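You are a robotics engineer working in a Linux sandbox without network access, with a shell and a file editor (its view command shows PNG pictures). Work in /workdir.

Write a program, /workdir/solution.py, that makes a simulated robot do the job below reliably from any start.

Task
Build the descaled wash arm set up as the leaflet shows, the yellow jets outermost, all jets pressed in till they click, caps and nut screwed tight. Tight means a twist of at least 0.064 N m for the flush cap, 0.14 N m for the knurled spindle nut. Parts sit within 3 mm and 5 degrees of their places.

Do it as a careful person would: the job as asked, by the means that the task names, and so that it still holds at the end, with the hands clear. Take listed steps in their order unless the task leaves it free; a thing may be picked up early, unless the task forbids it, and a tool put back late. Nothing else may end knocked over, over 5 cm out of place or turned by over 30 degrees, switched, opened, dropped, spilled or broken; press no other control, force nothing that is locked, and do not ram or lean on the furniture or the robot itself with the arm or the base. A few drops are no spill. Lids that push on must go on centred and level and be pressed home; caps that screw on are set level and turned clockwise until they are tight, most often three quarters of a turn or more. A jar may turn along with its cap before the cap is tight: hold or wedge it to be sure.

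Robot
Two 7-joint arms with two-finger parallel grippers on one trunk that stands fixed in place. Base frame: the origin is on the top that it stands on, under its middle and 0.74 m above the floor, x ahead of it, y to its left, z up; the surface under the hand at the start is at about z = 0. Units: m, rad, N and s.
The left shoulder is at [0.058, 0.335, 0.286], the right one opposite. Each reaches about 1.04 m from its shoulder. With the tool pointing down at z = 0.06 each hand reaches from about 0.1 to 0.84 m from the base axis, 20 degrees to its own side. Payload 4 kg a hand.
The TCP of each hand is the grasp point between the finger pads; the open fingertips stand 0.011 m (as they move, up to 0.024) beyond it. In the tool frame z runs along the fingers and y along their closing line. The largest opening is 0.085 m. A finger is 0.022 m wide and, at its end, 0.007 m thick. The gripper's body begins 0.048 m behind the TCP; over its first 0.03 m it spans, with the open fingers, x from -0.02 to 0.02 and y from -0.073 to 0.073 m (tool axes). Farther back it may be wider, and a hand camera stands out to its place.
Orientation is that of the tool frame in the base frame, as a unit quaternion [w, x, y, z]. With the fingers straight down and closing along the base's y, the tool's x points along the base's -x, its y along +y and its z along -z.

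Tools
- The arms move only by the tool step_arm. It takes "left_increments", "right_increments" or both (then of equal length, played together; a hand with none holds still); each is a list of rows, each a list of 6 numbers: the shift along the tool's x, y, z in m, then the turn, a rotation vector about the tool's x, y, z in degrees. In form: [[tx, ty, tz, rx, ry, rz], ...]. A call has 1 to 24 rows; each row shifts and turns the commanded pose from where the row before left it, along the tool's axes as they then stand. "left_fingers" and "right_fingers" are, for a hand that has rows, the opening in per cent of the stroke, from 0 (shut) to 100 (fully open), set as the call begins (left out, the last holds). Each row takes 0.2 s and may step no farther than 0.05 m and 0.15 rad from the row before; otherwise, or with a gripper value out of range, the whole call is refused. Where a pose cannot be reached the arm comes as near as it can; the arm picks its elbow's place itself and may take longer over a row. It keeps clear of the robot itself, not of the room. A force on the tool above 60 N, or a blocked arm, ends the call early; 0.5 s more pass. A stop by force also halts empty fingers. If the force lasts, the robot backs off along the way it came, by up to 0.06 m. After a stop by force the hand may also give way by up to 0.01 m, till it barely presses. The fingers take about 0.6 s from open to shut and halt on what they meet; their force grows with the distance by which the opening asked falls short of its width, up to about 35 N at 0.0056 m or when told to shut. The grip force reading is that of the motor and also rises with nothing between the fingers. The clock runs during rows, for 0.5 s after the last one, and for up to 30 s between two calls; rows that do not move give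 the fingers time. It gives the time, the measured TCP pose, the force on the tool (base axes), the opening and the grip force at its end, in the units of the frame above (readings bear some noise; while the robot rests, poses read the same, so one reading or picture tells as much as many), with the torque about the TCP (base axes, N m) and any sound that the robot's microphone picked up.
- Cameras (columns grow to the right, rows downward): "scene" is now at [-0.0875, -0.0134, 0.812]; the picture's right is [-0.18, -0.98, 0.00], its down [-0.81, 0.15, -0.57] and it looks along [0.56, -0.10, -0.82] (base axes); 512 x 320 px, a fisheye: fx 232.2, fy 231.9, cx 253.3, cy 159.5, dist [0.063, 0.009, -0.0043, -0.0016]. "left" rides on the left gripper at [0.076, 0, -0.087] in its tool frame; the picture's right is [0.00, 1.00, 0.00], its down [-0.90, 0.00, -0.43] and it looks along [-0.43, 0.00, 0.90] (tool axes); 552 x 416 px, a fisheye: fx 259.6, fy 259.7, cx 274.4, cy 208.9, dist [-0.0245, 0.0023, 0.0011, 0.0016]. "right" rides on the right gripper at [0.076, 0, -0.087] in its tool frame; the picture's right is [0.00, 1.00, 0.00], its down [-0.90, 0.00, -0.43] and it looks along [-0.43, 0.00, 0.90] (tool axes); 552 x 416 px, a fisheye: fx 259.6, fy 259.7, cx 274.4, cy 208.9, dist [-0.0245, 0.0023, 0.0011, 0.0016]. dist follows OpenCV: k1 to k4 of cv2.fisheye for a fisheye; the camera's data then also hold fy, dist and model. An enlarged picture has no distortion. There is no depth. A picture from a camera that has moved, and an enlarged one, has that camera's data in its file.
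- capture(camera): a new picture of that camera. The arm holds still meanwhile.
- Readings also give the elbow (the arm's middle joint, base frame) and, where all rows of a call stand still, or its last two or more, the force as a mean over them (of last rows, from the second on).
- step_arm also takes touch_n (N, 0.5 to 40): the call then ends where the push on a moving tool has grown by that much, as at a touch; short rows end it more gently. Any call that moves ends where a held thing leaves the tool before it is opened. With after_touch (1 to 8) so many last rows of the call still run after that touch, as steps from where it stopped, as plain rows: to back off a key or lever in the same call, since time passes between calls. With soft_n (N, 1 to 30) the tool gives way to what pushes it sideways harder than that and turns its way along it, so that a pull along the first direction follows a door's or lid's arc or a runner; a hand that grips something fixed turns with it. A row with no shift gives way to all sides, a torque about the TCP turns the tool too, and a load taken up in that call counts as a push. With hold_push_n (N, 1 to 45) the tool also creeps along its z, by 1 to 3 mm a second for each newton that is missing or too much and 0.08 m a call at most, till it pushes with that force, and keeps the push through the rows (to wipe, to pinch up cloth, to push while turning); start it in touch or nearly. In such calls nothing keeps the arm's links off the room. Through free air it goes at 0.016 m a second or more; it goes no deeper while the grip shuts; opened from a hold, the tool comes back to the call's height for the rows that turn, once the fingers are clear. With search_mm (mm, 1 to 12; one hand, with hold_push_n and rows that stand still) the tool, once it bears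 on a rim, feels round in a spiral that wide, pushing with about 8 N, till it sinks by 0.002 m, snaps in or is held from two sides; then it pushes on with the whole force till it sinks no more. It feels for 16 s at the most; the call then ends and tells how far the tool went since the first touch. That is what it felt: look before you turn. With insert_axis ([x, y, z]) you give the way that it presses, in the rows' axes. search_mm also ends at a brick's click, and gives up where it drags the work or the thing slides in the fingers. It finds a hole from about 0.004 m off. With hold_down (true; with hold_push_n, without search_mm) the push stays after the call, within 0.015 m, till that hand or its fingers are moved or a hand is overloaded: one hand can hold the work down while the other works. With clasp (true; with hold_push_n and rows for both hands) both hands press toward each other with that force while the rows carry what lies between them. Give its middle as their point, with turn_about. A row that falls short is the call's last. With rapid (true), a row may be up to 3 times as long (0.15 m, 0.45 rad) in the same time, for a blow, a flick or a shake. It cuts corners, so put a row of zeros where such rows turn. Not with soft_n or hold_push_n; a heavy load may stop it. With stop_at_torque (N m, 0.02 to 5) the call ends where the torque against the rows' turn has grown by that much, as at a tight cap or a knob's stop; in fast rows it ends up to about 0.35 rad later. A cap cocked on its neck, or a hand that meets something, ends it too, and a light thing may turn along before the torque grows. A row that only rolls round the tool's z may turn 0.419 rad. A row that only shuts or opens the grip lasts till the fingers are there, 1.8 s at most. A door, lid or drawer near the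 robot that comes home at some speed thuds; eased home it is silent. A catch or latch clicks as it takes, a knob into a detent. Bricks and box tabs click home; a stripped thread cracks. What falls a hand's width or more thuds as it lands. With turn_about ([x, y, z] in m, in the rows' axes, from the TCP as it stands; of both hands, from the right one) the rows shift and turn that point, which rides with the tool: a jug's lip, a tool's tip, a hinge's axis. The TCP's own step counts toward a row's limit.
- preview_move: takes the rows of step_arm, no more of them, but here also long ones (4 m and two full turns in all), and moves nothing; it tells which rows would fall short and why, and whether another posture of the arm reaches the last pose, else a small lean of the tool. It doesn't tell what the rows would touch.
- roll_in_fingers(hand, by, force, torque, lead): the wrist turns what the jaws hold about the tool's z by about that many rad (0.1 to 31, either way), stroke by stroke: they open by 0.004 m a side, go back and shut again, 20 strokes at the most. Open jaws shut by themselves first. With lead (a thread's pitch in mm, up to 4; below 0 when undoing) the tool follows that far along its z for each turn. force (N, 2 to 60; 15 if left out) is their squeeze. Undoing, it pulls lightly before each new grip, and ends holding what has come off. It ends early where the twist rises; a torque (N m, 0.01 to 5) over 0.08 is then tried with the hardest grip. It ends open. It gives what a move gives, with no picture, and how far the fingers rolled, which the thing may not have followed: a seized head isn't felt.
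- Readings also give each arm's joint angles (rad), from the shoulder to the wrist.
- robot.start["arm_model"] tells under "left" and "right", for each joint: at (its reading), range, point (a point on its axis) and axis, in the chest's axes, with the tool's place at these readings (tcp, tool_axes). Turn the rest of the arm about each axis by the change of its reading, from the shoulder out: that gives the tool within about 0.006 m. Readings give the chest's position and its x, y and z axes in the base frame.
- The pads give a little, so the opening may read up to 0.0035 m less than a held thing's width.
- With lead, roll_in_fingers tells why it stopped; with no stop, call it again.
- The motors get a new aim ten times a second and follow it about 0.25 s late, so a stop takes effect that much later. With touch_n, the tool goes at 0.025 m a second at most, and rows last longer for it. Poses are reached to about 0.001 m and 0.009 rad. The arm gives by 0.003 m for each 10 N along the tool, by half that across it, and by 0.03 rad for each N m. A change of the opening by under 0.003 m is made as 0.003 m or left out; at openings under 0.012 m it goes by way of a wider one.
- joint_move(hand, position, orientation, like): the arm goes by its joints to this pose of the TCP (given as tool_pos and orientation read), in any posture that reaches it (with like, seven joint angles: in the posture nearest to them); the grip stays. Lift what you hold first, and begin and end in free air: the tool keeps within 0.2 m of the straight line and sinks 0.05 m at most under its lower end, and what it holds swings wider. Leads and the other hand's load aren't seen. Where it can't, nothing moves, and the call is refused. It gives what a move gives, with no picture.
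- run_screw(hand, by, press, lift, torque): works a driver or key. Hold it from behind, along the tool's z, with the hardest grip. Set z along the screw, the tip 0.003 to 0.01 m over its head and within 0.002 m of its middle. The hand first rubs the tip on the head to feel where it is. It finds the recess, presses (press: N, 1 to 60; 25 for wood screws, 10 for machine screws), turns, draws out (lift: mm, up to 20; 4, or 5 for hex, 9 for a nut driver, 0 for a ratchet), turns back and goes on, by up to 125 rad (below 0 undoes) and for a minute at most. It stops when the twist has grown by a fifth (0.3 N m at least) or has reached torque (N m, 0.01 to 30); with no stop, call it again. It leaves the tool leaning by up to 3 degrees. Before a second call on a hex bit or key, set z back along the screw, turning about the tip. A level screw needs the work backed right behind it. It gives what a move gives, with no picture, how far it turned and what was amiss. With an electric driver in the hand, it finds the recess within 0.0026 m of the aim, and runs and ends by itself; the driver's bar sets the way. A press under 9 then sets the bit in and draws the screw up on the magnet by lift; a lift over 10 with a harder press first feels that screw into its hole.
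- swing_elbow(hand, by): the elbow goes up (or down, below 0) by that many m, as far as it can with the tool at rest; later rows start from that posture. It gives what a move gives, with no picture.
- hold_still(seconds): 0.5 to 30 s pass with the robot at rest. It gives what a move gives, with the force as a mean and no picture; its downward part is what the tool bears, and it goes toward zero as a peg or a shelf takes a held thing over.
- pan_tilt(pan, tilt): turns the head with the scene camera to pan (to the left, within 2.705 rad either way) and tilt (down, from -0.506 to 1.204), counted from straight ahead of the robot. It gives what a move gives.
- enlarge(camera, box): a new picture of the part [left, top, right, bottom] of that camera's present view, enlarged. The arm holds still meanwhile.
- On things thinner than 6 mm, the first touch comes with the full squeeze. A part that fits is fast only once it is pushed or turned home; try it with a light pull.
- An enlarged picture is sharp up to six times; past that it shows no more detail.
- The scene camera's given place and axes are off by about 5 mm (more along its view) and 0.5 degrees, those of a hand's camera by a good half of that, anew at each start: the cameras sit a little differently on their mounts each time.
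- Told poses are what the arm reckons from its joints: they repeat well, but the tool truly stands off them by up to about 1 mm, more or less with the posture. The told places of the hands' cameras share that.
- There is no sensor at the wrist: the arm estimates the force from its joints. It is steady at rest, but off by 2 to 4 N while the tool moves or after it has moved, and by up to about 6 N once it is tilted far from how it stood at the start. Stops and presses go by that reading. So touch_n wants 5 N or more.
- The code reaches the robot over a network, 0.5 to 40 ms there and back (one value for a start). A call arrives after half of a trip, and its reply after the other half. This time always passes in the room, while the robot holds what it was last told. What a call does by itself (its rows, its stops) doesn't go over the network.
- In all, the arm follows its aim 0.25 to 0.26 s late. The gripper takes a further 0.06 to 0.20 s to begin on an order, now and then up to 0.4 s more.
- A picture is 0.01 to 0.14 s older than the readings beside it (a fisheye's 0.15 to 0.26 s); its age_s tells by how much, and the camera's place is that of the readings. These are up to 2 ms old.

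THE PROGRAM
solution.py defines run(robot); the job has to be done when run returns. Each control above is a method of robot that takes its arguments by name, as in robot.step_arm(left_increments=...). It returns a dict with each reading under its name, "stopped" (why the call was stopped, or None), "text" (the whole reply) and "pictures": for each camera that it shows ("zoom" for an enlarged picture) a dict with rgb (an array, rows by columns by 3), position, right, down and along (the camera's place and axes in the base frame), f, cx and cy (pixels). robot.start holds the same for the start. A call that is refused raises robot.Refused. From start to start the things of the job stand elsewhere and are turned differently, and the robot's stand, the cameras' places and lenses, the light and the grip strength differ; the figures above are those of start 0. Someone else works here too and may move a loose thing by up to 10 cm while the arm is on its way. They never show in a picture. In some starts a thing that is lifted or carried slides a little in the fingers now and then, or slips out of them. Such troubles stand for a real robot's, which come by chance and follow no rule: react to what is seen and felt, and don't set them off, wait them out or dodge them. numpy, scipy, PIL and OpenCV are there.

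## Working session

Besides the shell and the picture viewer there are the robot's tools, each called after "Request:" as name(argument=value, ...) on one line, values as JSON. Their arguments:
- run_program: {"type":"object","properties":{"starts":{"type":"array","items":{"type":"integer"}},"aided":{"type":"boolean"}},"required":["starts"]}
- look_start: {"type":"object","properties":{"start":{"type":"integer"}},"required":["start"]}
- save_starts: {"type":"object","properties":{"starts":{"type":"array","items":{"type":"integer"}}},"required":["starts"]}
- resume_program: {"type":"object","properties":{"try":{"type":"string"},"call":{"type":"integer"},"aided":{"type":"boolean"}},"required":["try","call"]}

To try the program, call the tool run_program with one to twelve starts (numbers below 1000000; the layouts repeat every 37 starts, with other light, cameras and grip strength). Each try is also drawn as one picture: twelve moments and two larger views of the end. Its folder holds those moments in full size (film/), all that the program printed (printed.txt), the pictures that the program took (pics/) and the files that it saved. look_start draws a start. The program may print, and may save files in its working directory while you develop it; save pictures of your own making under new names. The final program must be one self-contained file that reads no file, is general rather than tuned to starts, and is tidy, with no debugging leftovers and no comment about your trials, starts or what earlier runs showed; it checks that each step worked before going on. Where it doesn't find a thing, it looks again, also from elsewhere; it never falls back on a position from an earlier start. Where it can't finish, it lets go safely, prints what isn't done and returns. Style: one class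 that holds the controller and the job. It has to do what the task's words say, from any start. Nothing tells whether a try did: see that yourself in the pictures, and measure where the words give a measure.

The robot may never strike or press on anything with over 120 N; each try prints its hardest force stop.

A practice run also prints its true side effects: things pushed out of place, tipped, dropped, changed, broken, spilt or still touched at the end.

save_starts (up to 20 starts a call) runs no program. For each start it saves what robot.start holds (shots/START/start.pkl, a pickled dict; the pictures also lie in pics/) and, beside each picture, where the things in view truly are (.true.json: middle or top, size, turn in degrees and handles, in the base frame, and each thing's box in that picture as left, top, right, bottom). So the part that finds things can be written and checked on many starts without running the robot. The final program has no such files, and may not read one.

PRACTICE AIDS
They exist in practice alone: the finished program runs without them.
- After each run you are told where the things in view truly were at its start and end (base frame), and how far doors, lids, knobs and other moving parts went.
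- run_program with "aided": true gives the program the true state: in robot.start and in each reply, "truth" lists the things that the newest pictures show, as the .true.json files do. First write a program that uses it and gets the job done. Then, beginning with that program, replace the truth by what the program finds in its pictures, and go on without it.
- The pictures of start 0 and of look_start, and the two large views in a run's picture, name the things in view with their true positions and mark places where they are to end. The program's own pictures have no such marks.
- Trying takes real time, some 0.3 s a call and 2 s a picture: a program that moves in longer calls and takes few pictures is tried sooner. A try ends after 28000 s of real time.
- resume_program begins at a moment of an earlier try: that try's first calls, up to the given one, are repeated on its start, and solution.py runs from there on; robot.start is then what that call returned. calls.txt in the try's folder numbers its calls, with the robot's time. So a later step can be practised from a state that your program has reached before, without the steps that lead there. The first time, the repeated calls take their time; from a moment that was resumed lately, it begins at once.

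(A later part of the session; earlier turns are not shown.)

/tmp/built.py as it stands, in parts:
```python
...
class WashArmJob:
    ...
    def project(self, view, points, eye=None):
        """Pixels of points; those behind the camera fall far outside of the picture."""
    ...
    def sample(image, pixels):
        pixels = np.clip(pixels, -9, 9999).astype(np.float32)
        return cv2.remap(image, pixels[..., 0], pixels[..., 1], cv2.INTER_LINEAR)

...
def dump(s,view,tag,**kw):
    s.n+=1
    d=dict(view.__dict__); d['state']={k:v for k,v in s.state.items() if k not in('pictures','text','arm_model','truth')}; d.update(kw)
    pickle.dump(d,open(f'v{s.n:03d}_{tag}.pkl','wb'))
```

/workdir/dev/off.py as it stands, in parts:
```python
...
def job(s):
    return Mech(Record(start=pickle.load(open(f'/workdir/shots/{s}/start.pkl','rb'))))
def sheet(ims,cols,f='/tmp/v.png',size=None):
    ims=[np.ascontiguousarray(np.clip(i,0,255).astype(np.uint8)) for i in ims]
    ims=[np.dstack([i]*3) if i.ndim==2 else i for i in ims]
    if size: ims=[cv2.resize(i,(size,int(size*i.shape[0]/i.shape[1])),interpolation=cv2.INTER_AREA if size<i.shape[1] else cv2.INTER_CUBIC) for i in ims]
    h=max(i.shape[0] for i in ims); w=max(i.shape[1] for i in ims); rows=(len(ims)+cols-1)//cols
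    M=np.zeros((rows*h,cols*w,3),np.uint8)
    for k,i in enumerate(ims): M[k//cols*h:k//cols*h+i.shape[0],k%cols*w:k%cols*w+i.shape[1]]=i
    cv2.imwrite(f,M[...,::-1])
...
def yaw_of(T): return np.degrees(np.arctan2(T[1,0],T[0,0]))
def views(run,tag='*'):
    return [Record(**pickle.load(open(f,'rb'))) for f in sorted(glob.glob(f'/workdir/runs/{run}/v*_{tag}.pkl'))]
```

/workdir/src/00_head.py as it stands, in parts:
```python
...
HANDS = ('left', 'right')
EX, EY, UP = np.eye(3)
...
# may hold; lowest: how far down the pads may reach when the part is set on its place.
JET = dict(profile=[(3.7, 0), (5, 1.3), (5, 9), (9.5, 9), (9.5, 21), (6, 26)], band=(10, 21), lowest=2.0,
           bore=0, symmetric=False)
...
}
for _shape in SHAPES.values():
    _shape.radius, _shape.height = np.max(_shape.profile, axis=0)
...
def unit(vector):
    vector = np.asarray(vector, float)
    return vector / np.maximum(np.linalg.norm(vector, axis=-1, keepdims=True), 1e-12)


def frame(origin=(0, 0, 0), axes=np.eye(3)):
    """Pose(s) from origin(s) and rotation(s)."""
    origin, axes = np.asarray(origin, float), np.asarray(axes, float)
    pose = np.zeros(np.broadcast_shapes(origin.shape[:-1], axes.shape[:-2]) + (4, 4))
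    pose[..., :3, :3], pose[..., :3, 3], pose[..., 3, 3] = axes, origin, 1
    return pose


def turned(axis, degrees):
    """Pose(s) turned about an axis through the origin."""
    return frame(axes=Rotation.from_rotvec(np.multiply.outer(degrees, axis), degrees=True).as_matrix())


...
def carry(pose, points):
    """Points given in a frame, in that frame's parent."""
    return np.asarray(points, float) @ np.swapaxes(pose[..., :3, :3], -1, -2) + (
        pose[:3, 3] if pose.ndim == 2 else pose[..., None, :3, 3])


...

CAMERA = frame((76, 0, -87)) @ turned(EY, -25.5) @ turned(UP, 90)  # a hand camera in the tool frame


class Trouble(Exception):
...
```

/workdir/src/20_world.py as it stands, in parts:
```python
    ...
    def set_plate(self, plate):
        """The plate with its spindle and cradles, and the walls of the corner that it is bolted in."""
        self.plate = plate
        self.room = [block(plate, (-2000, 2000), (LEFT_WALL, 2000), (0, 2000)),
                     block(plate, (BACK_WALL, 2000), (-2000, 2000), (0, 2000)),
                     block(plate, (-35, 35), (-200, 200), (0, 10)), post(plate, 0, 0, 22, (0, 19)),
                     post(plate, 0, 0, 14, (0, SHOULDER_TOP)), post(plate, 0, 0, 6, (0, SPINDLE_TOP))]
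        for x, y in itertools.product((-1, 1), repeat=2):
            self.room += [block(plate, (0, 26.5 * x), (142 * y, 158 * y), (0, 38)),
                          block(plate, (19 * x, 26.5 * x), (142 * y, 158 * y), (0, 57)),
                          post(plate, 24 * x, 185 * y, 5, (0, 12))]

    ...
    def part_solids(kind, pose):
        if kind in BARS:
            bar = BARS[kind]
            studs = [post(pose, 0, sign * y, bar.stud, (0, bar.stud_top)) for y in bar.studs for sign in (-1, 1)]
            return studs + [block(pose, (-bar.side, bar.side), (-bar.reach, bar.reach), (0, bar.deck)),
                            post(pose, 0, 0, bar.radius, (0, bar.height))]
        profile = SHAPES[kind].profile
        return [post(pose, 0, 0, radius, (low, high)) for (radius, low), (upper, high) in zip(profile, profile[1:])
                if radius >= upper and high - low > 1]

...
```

View /tmp/v.png

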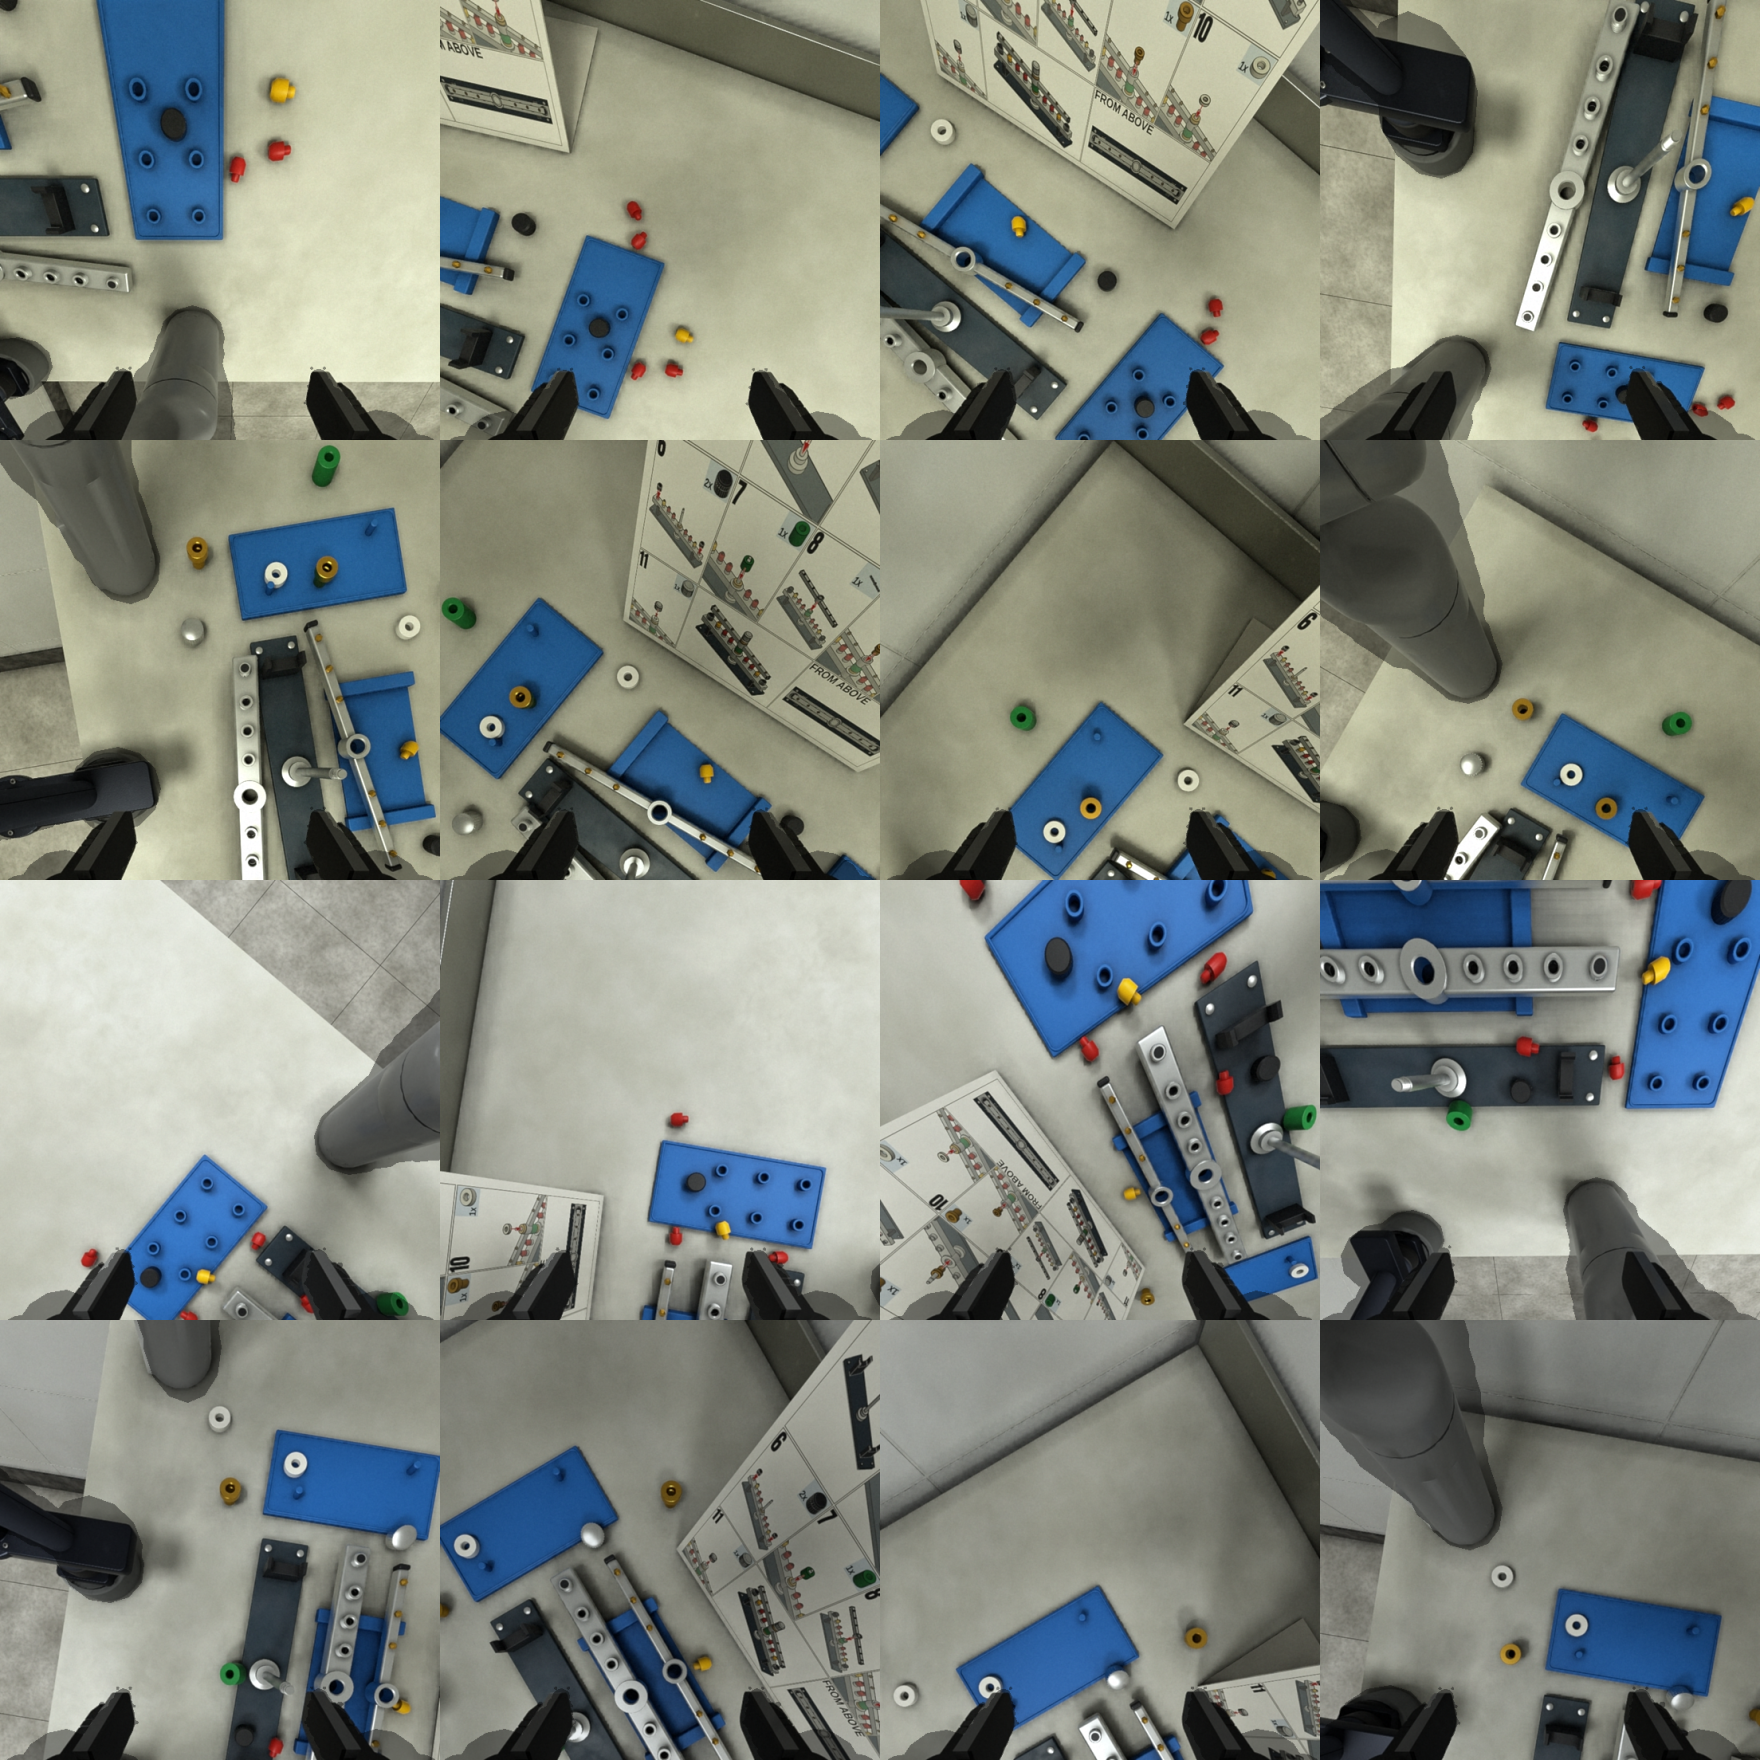

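View /tmp/w.png

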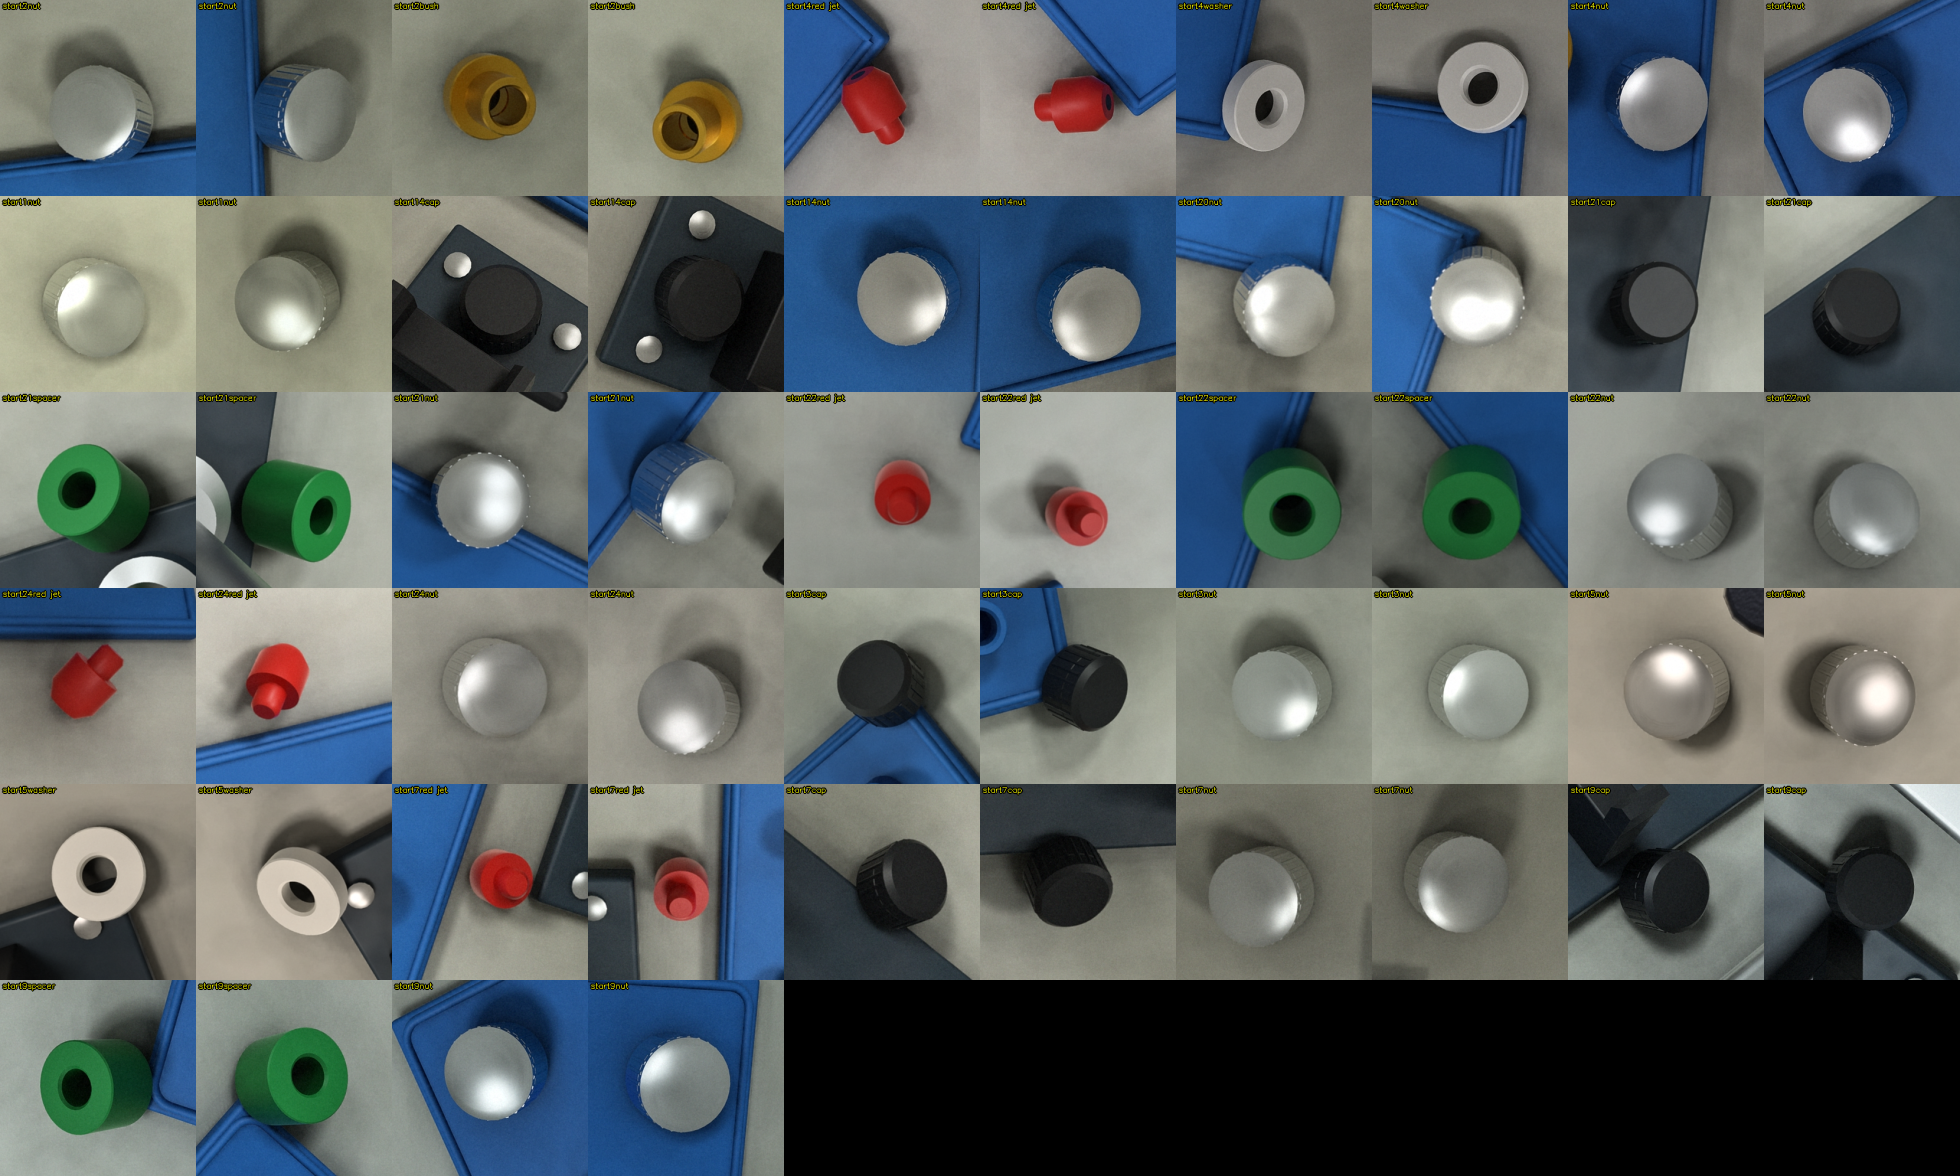

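```bash
cd /workdir && python3 - <<'E'
p='src/00_head.py'; t=open(p).read()
t=t.replace('''

CAMERA = frame(''','''

def lathe(profile, marks=(), x=0, y=0):
    """Round piece of a figure; marks are further circles on it, as (radius, height)."""
    return Record(profile=np.array(profile, float), circles=list(profile) + list(marks), spot=np.array([x, y, 0.0]))


def strokes(start, end, pitch):
    """Points along a line, each with the line's direction."""
    count = max(1, round(np.linalg.norm(end - start) / pitch))
    return np.hstack([start + np.outer(np.arange(0.5, count) / count, end - start),
                      np.tile(unit(end - start), (count, 1))])


def figure(pitch, lathes=(), boxes=()):
    """What a thing looks like: its pieces, and points along their edges with the edges' directions."""
    edges, boxes = [], [np.sort(box).astype(float) for box in boxes]
    for piece in lathes:
        for radius, height in piece.circles:
            out = turned(UP, np.linspace(0, 360, 6 + round(6 * radius / pitch), endpoint=False))[:, :3, 0]
            edges.append(np.hstack([piece.spot + radius * out + height * UP, np.cross(UP, out)]))
    for box in boxes:
        edges += [strokes(a, b, 2 * pitch) for a, b in itertools.combinations(np.array(list(itertools.product(*box))), 2)
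                  if np.count_nonzero(a - b) == 1]
    edges = np.vstack(edges)
    return Record(pitch=pitch, lathes=lathes, boxes=boxes, edges=edges, middle=(
        edges[:, :3].min(axis=0) + edges[:, :3].max(axis=0)) / 2)


def visible(thing, points, eye):
    """Which points of a figure it does not itself hide from an eye; all in the figure's frame."""
    reach = 1.8 * np.ptp(thing.edges[:, 2])
    rays = points[:, None] + unit(eye - points)[:, None] * (reach * np.linspace(0.09, 1, 16)[:, None] ** 2)
    inside = np.zeros(rays.shape[:2], bool)
    for piece in thing.lathes:
        radii, heights = piece.profile.T
        inside |= np.hypot(*(rays - piece.spot).T[:2]).T < np.interp(rays[..., 2], heights, radii, 0, 0) - 0.03
    for box in thing.boxes:
        inside |= ((rays > box[:, 0]) & (rays < box[:, 1])).all(axis=2)
    return ~inside.any(axis=1)


def visible_edges(thing, eye):
    """Points and directions of the edges and outlines that an eye sees."""
    edges = [thing.edges]
    for piece in thing.lathes:
        x, y, z = eye - piece.spot
        for (lower, low), (upper, high) in zip(piece.profile, piece.profile[1:]):
            cos = (lower + (upper - lower) * (z - low) / (high - low)) / (math.hypot(x, y) + 1e-9) if high > low else 1
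            for turn in math.atan2(y, x) + math.acos(cos) * np.array([-1, 1]) if abs(cos) < 1 else ():
                out = np.array([math.cos(turn), math.sin(turn), 0])
                edges.append(strokes(piece.spot + lower * out + low * UP, piece.spot + upper * out + high * UP,
                                     thing.pitch))
    edges = np.vstack(edges)
    edges = edges[visible(thing, edges[:, :3], eye)]
    return edges[:, :3], edges[:, 3:]


SIDES = list(itertools.product((-1, 1), repeat=2))
FIGURES = {kind: figure(1.5, [lathe(shape.profile, shape.marks)]) for kind, shape in SHAPES.items()}
FIGURES['plate'] = figure(
    3, [lathe([(22, 10), (22, 18), (14, 19), (14, 30), (6, 30), (6, 136), (5, 136), (5, 150), (4, 151)])]
    + [lathe([(5, 10.5)], x=24 * x, y=185 * y) for x, y in SIDES], [((-35, 35), (-200, 200), (0, 10))])
FIGURES['wide arm'] = figure(
    2.5, [lathe([(23, 0), (23, 23)], [(10.5, 23)])]
    + [lathe([(9.5, 20), (9.5, 30)], [(5.5, 30)], y=side * y) for side in (-1, 1) for y in (52, 92, 132)]
    + [lathe([(8.5, 20), (8.5, 29)], [(6, 29)], y=side * 178) for side in (-1, 1)], [((-18, 18), (-200, 200), (0, 20))])
FIGURES['thin arm'] = figure(
    2.5, [lathe([(17, 0), (17, 24)], [(10.5, 24)])]
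    + [lathe([(5, 15), (3, 21)], y=side * y) for side in (-1, 1) for y in (70, 115, 160)],
    [((-7, 7), (-187, 187), (0, 15))])
CAMERA = frame(''')
old=t[t.index("JET = dict"):t.index("for _shape in")]
new='''JET = dict(profile=[(4, 0), (5, 1.3), (5, 9), (9.5, 9), (9.5, 21), (6, 26)], marks=[(2.75, 26)], band=(10, 21),
           lowest=2.0, symmetric=False)
SHAPES = {
    'washer': Record(profile=[(15.9, 0), (15.9, 8)], marks=[(6.5, 0), (6.5, 8)], band=(0.5, 7.5), lowest=1.3,
                     symmetric=True, count=2),
    'spacer': Record(profile=[(15.9, 0), (15.9, 24)], marks=[(6.5, 0), (6.5, 24)], band=(6, 23.5), lowest=4.0,
                     symmetric=True, count=1),
    'bush': Record(profile=[(9.6, 0), (9.7, 18), (15, 18), (15, 27)], marks=[(6.5, 0), (6.5, 27)], band=(18, 26.5),
                   lowest=19.0, symmetric=False, count=2),
    'cap': Record(profile=[(14, 0), (14, 16), (12, 18)], marks=[(8.5, 0)], band=(3, 16), lowest=3.0, symmetric=False,
                  count=2),
    'nut': Record(profile=[(16, 0), (16, 18.5), (12, 22)], marks=[(5.5, 0)], band=(3, 18.5), lowest=3.0,
                  symmetric=False, count=1),
    'red jet': Record(count=4, **JET),
    'yellow jet': Record(count=2, **JET),
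}
'''
t=t.replace(old,new)
open(p,'w').write(t)
p='src/20_world.py'; t=open(p).read()
t=t.replace("for x, y in itertools.product((-1, 1), repeat=2):","for x, y in SIDES:")
t=t.replace("if radius >= upper and high - low > 1]","if high - low > 1]")
open(p,'w').write(t)
E
cat > src/42_fit.py <<'E'

    # ---- Fitting figures to the edges in pictures

    @staticmethod
    def slopes(colours, blur):
        """Colour gradients along the columns and the rows."""
        smooth = cv2.GaussianBlur(colours.astype(np.float32), (0, 0), blur)
        return [cv2.Sobel(smooth, -1, *order, scale=1 / 8) for order in ((1, 0), (0, 1))]

    def seek_edges(self, view, eye, points, directions, span):
        """For points of a model's edges: the edge's normal in the picture, how many mm off the nearest real edge
        lies along it, and how distinct that is (below 0 where the point is out of view)."""
        if not hasattr(view, 'slopes'):
            view.slopes = self.slopes(view.rgb, 1.1)
        pixels = self.project(view, points, eye)
        normals = unit(self.project(view, points + 0.1 * directions, eye) - pixels)[:, ::-1] * (1, -1)
        scale = (points - eye[:3, 3]) @ eye[:3, 2] / view.focus[0]
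        reach = max(span / np.median(scale), 1.5)
        steps = np.arange(-math.ceil(reach) - 1, math.ceil(reach) + 2)
        places = pixels[:, None] + normals[:, None] * steps[:, None]
        right, down = (self.sample(slope, places) for slope in view.slopes)
        cos, sin = normals.T[:, :, None, None]
        strength = np.linalg.norm(right * cos + down * sin, axis=2)
        clean = np.maximum(strength - 1.5 * np.linalg.norm(right * sin - down * cos, axis=2), 0)[:, 1:-1]
        before, here, after = strength[:, :-2], strength[:, 1:-1], strength[:, 2:]
        peaks = (here > before) & (here >= after)
        offsets = steps[1:-1] + peaks * 0.5 * (after - before) / np.maximum(2 * here - before - after, 1e-6)
        distinct = peaks * clean ** 2 / (clean ** 2 + 1.5 ** 2)
        best = np.argmax(distinct * (1 + clean) ** 0.3 * np.exp(-(offsets / reach) ** 2), axis=1)
        rows, seen = np.arange(len(points)), (self.sample(view.free, places[:, [0, -1]]) > 0).all(axis=1)
        return normals, offsets[rows, best] * scale, np.where(seen, distinct[rows, best], -1), scale

    def fit(self, kind, pose, views, freedom, spans=(2, 1.5, 1, 0.7, 0.5, 0.5), axes=np.eye(3), mount=0.0):
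        """Moves a figure until its edges lie on those in the pictures; gives its pose and the share of its edges that
        are found. freedom: how far it may be off along and about the axes, in mm and degrees; spans: how far off
        edges are sought, round by round; mount: how far the camera may sit off its place, to be found as well."""
        thing, camera = FIGURES[kind], views[0].camera
        pivot, first_mount = frame(carry(pose, thing.middle), axes), self.mounts[camera]
        play = np.concatenate([freedom, mount * np.repeat([1, 0.13], 3), np.full(2 * len(views), 0.5)])
        values, start, support = np.zeros(len(play)), np.linalg.inv(pivot) @ pose, 0.0
        for span in spans:
            normal, pull, shares = np.eye(len(play)), -values / np.maximum(play, 1e-9), []
            for k, view in enumerate(views):
                eye = self.eye(view) @ frame((*values[12 + 2 * k:14 + 2 * k], 0))
                points, directions = visible_edges(thing, carry(np.linalg.inv(pose), eye[:3, 3]))
                points = carry(pose, points)
                normals, offsets, distinct, scale = self.seek_edges(view, eye, points, directions @ pose[:3, :3].T, span)
                local = carry(np.linalg.inv(eye), points)
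                push = np.column_stack([normals, -np.sum(normals * local[:, :2], axis=1) / local[:, 2]])
                shift = push @ eye[:3, :3].T @ axes
                rows = np.zeros((len(points), len(play)))
                rows[:, :12] = np.hstack([shift, np.radians(np.cross(carry(np.linalg.inv(pivot), points), shift)),
                                          -push, -np.radians(np.cross(local, push))])
                rows[:, 12 + 2 * k:14 + 2 * k] = -normals
                rows *= play
                weights = np.maximum(distinct, 0) / (1 + (offsets / (0.4 * np.maximum(span, scale))) ** 2) ** 2
                weights *= 200 / len(points)
                normal, pull = normal + rows.T @ (rows * weights[:, None]), pull + rows.T @ (weights * offsets)
                found = distinct * np.exp(-(offsets / np.maximum(0.5, 0.8 * scale)) ** 2)
                shares.append(found[distinct >= 0].sum() / max(np.sum(distinct >= 0), 0.6 * len(points)))
            values += play * np.linalg.solve(normal, pull)
            pose, support = pivot @ frame(values[:3]) @ turned(values[3:6], 1) @ start, np.mean(shares)
            self.mounts[camera] = first_mount @ frame(values[6:9]) @ turned(values[9:12], 1)
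        self.shifts = values[12:]
        return pose, support
E
cat >> dev/off.py <<'E'
def overlay(s,v,kind,pose,z=1,crop=None,col=(255,0,255),im=None):
    if im is None: im=cv2.resize(v.rgb,None,fx=z,fy=z,interpolation=cv2.INTER_CUBIC)
    p,_=visible_edges(FIGURES[kind],carry(np.linalg.inv(pose),s.eye(v)[:3,3]))
    px=(s.project(v,carry(pose,p))+.5)*z-.5
    for x,y in px.round().astype(int):
        if 0<=x<im.shape[1] and 0<=y<im.shape[0]: im[y,x]=col
    return im
RUNS={int(r.split('start')[-1]):r.split('/')[-1] for r in sorted(glob.glob('/workdir/runs/02[12]_*'))}
E
cat > /tmp/a.py <<'E'
from off import *
cal={}
for st,r in RUNS.items():
    s=job(st); vs=views(r,'calib'); P0=vs[0].plate
    for h in HANDS:
        mine=[v for v in vs if v.camera==h]; t=time.time()
        P,sc=s.fit('plate',P0,mine,(6,6,0.5,0,0,2),(9,8,7,6,5,4,3,2,1.5,1,.7,.7,.5),mount=3)
        M=s.mounts[h]
        print(st,h,len(mine),P[:3,3],'%.2f'%yaw_of(P),'%.2f'%sc,M[:3,3],Rotation.from_matrix(M[:3,:3]).as_rotvec(degrees=True),'sh %.2f'%s.shifts.std(),'%.1fs'%(time.time()-t))
        cal[st,h]=(P,M)
        if st==2 and h=='right': sheet([overlay(s,v,'plate',P,1.7) for v in mine[1:]],2)
pickle.dump(cal,open('/workdir/dev/cal.pkl','wb'))
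E
./pp /tmp/a.py
```

```text
2 left 5 [260.1  -20.23   0.07] -0.09 0.43 [-0.22 -1.    0.96] [-0.44  0.11  0.15] sh 0.08 0.2s
2 right 5 [260.03 -19.49   0.05] -0.03 0.44 [-0.26 -2.16 -0.26] [ 0.08 -0.22 -0.05] sh 0.06 0.2s
4 left 5 [259.17  79.22  -0.11] 0.01 0.41 [-0.36  1.01  3.39] [ 0.08  0.13 -0.22] sh 0.09 0.2s
4 right 5 [260.45  79.49  -0.02] -0.19 0.50 [ 2.19 -0.08 -1.76] [-0.28  0.17 -0.25] sh 0.12 0.2s
1 left 5 [258.41 -19.93  -0.07] 0.22 0.43 [-0.04  0.66  0.  ] [-0.28 -0.21 -0.15] sh 0.13 0.2s
1 right 5 [260.55 -20.25   0.02] -0.05 0.39 [-0.28 -0.73  0.15] [-0.2   0.08 -0.06] sh 0.08 0.2s
14 left 5 [451.91 369.35   0.07] -44.49 0.23 [-0.56  0.82 -0.96] [ 0.09 -0.33 -0.28] sh 0.30 0.2s
14 right 5 [451.55 369.86   0.2 ] -45.25 0.27 [-1.48  2.9   0.9 ] [0.31 0.62 0.21] sh 0.16 0.2s
20 left 5 [208.73  79.42   0.36] -0.06 0.53 [-1.4   0.53  2.58] [-0.34 -0.06 -0.17] sh 0.18 0.2s
20 right 5 [210.86  80.1   -0.11] -0.09 0.43 [-0.59 -0.05 -3.19] [-0.14 -0.    0.07] sh 0.14 0.2s
21 left 5 [ 260.28 -117.98   -0.19] 0.07 0.36 [ 1.3  -0.64 -8.29] [-0.01  0.03 -0.18] sh 0.11 0.2s
21 right 5 [ 259.8  -119.72    0.15] 0.42 0.25 [ 0.53 -1.1   0.11] [-0.21  0.16 -0.15] sh 0.11 0.2s
22 left 5 [210.74 -18.91  -0.21] 0.27 0.34 [0.12 1.95 0.9 ] [ 0.15  0.33 -0.14] sh 0.23 0.2s
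22 right 5 [210.   -19.73   0.28] 0.04 0.37 [-1.75 -2.4   3.86] [-0.02 -0.09  0.14] sh 0.12 0.2s
24 left 5 [259.27  30.33  -0.02] -0.02 0.47 [-1.54 -0.35 -2.48] [-0.1  -0.09 -0.1 ] sh 0.07 0.2s
24 right 5 [260.27  29.42   0.06] -0.12 0.41 [1.23 1.02 0.54] [-0.15  0.16 -0.1 ] sh 0.06 0.2s
3 left 5 [260.2  -18.59  -0.09] -0.31 0.32 [0.03 1.07 1.37] [-0.14  0.22  0.38] sh 0.41 0.2s
3 right 5 [260.72 -19.4    0.02] -0.11 0.49 [-1.14  0.44 -5.49] [-0.35 -0.11  0.02] sh 0.07 0.2s
5 left 5 [ 261.42 -119.29   -0.12] -0.46 0.36 [-0.95 -0.49  0.83] [-0.22 -0.19  0.53] sh 0.25 0.2s
5 right 5 [ 260.5  -119.2     0.08] -0.37 0.43 [-1.16 -1.65  3.78] [-0.09 -0.09  0.12] sh 0.15 0.2s
7 left 5 [ 260.29 -121.16   -0.05] 0.16 0.43 [ 2.05 -0.22  0.17] [-0.24 -0.07 -0.16] sh 0.07 0.2s
7 right 5 [ 259.93 -119.04    0.09] -0.00 0.50 [0.34 0.53 3.35] [-0.2  -0.34  0.13] sh 0.15 0.2s
9 left 5 [260.2  -20.2   -0.04] 0.14 0.38 [ 0.76 -2.52  0.17] [-0.26 -0.01 -0.22] sh 0.11 0.2s
9 right 5 [260.1  -19.31   0.19] 0.01 0.44 [ 1.51 -0.54  1.65] [-0.22 -0.21  0.3 ] sh 0.09 0.2s
```

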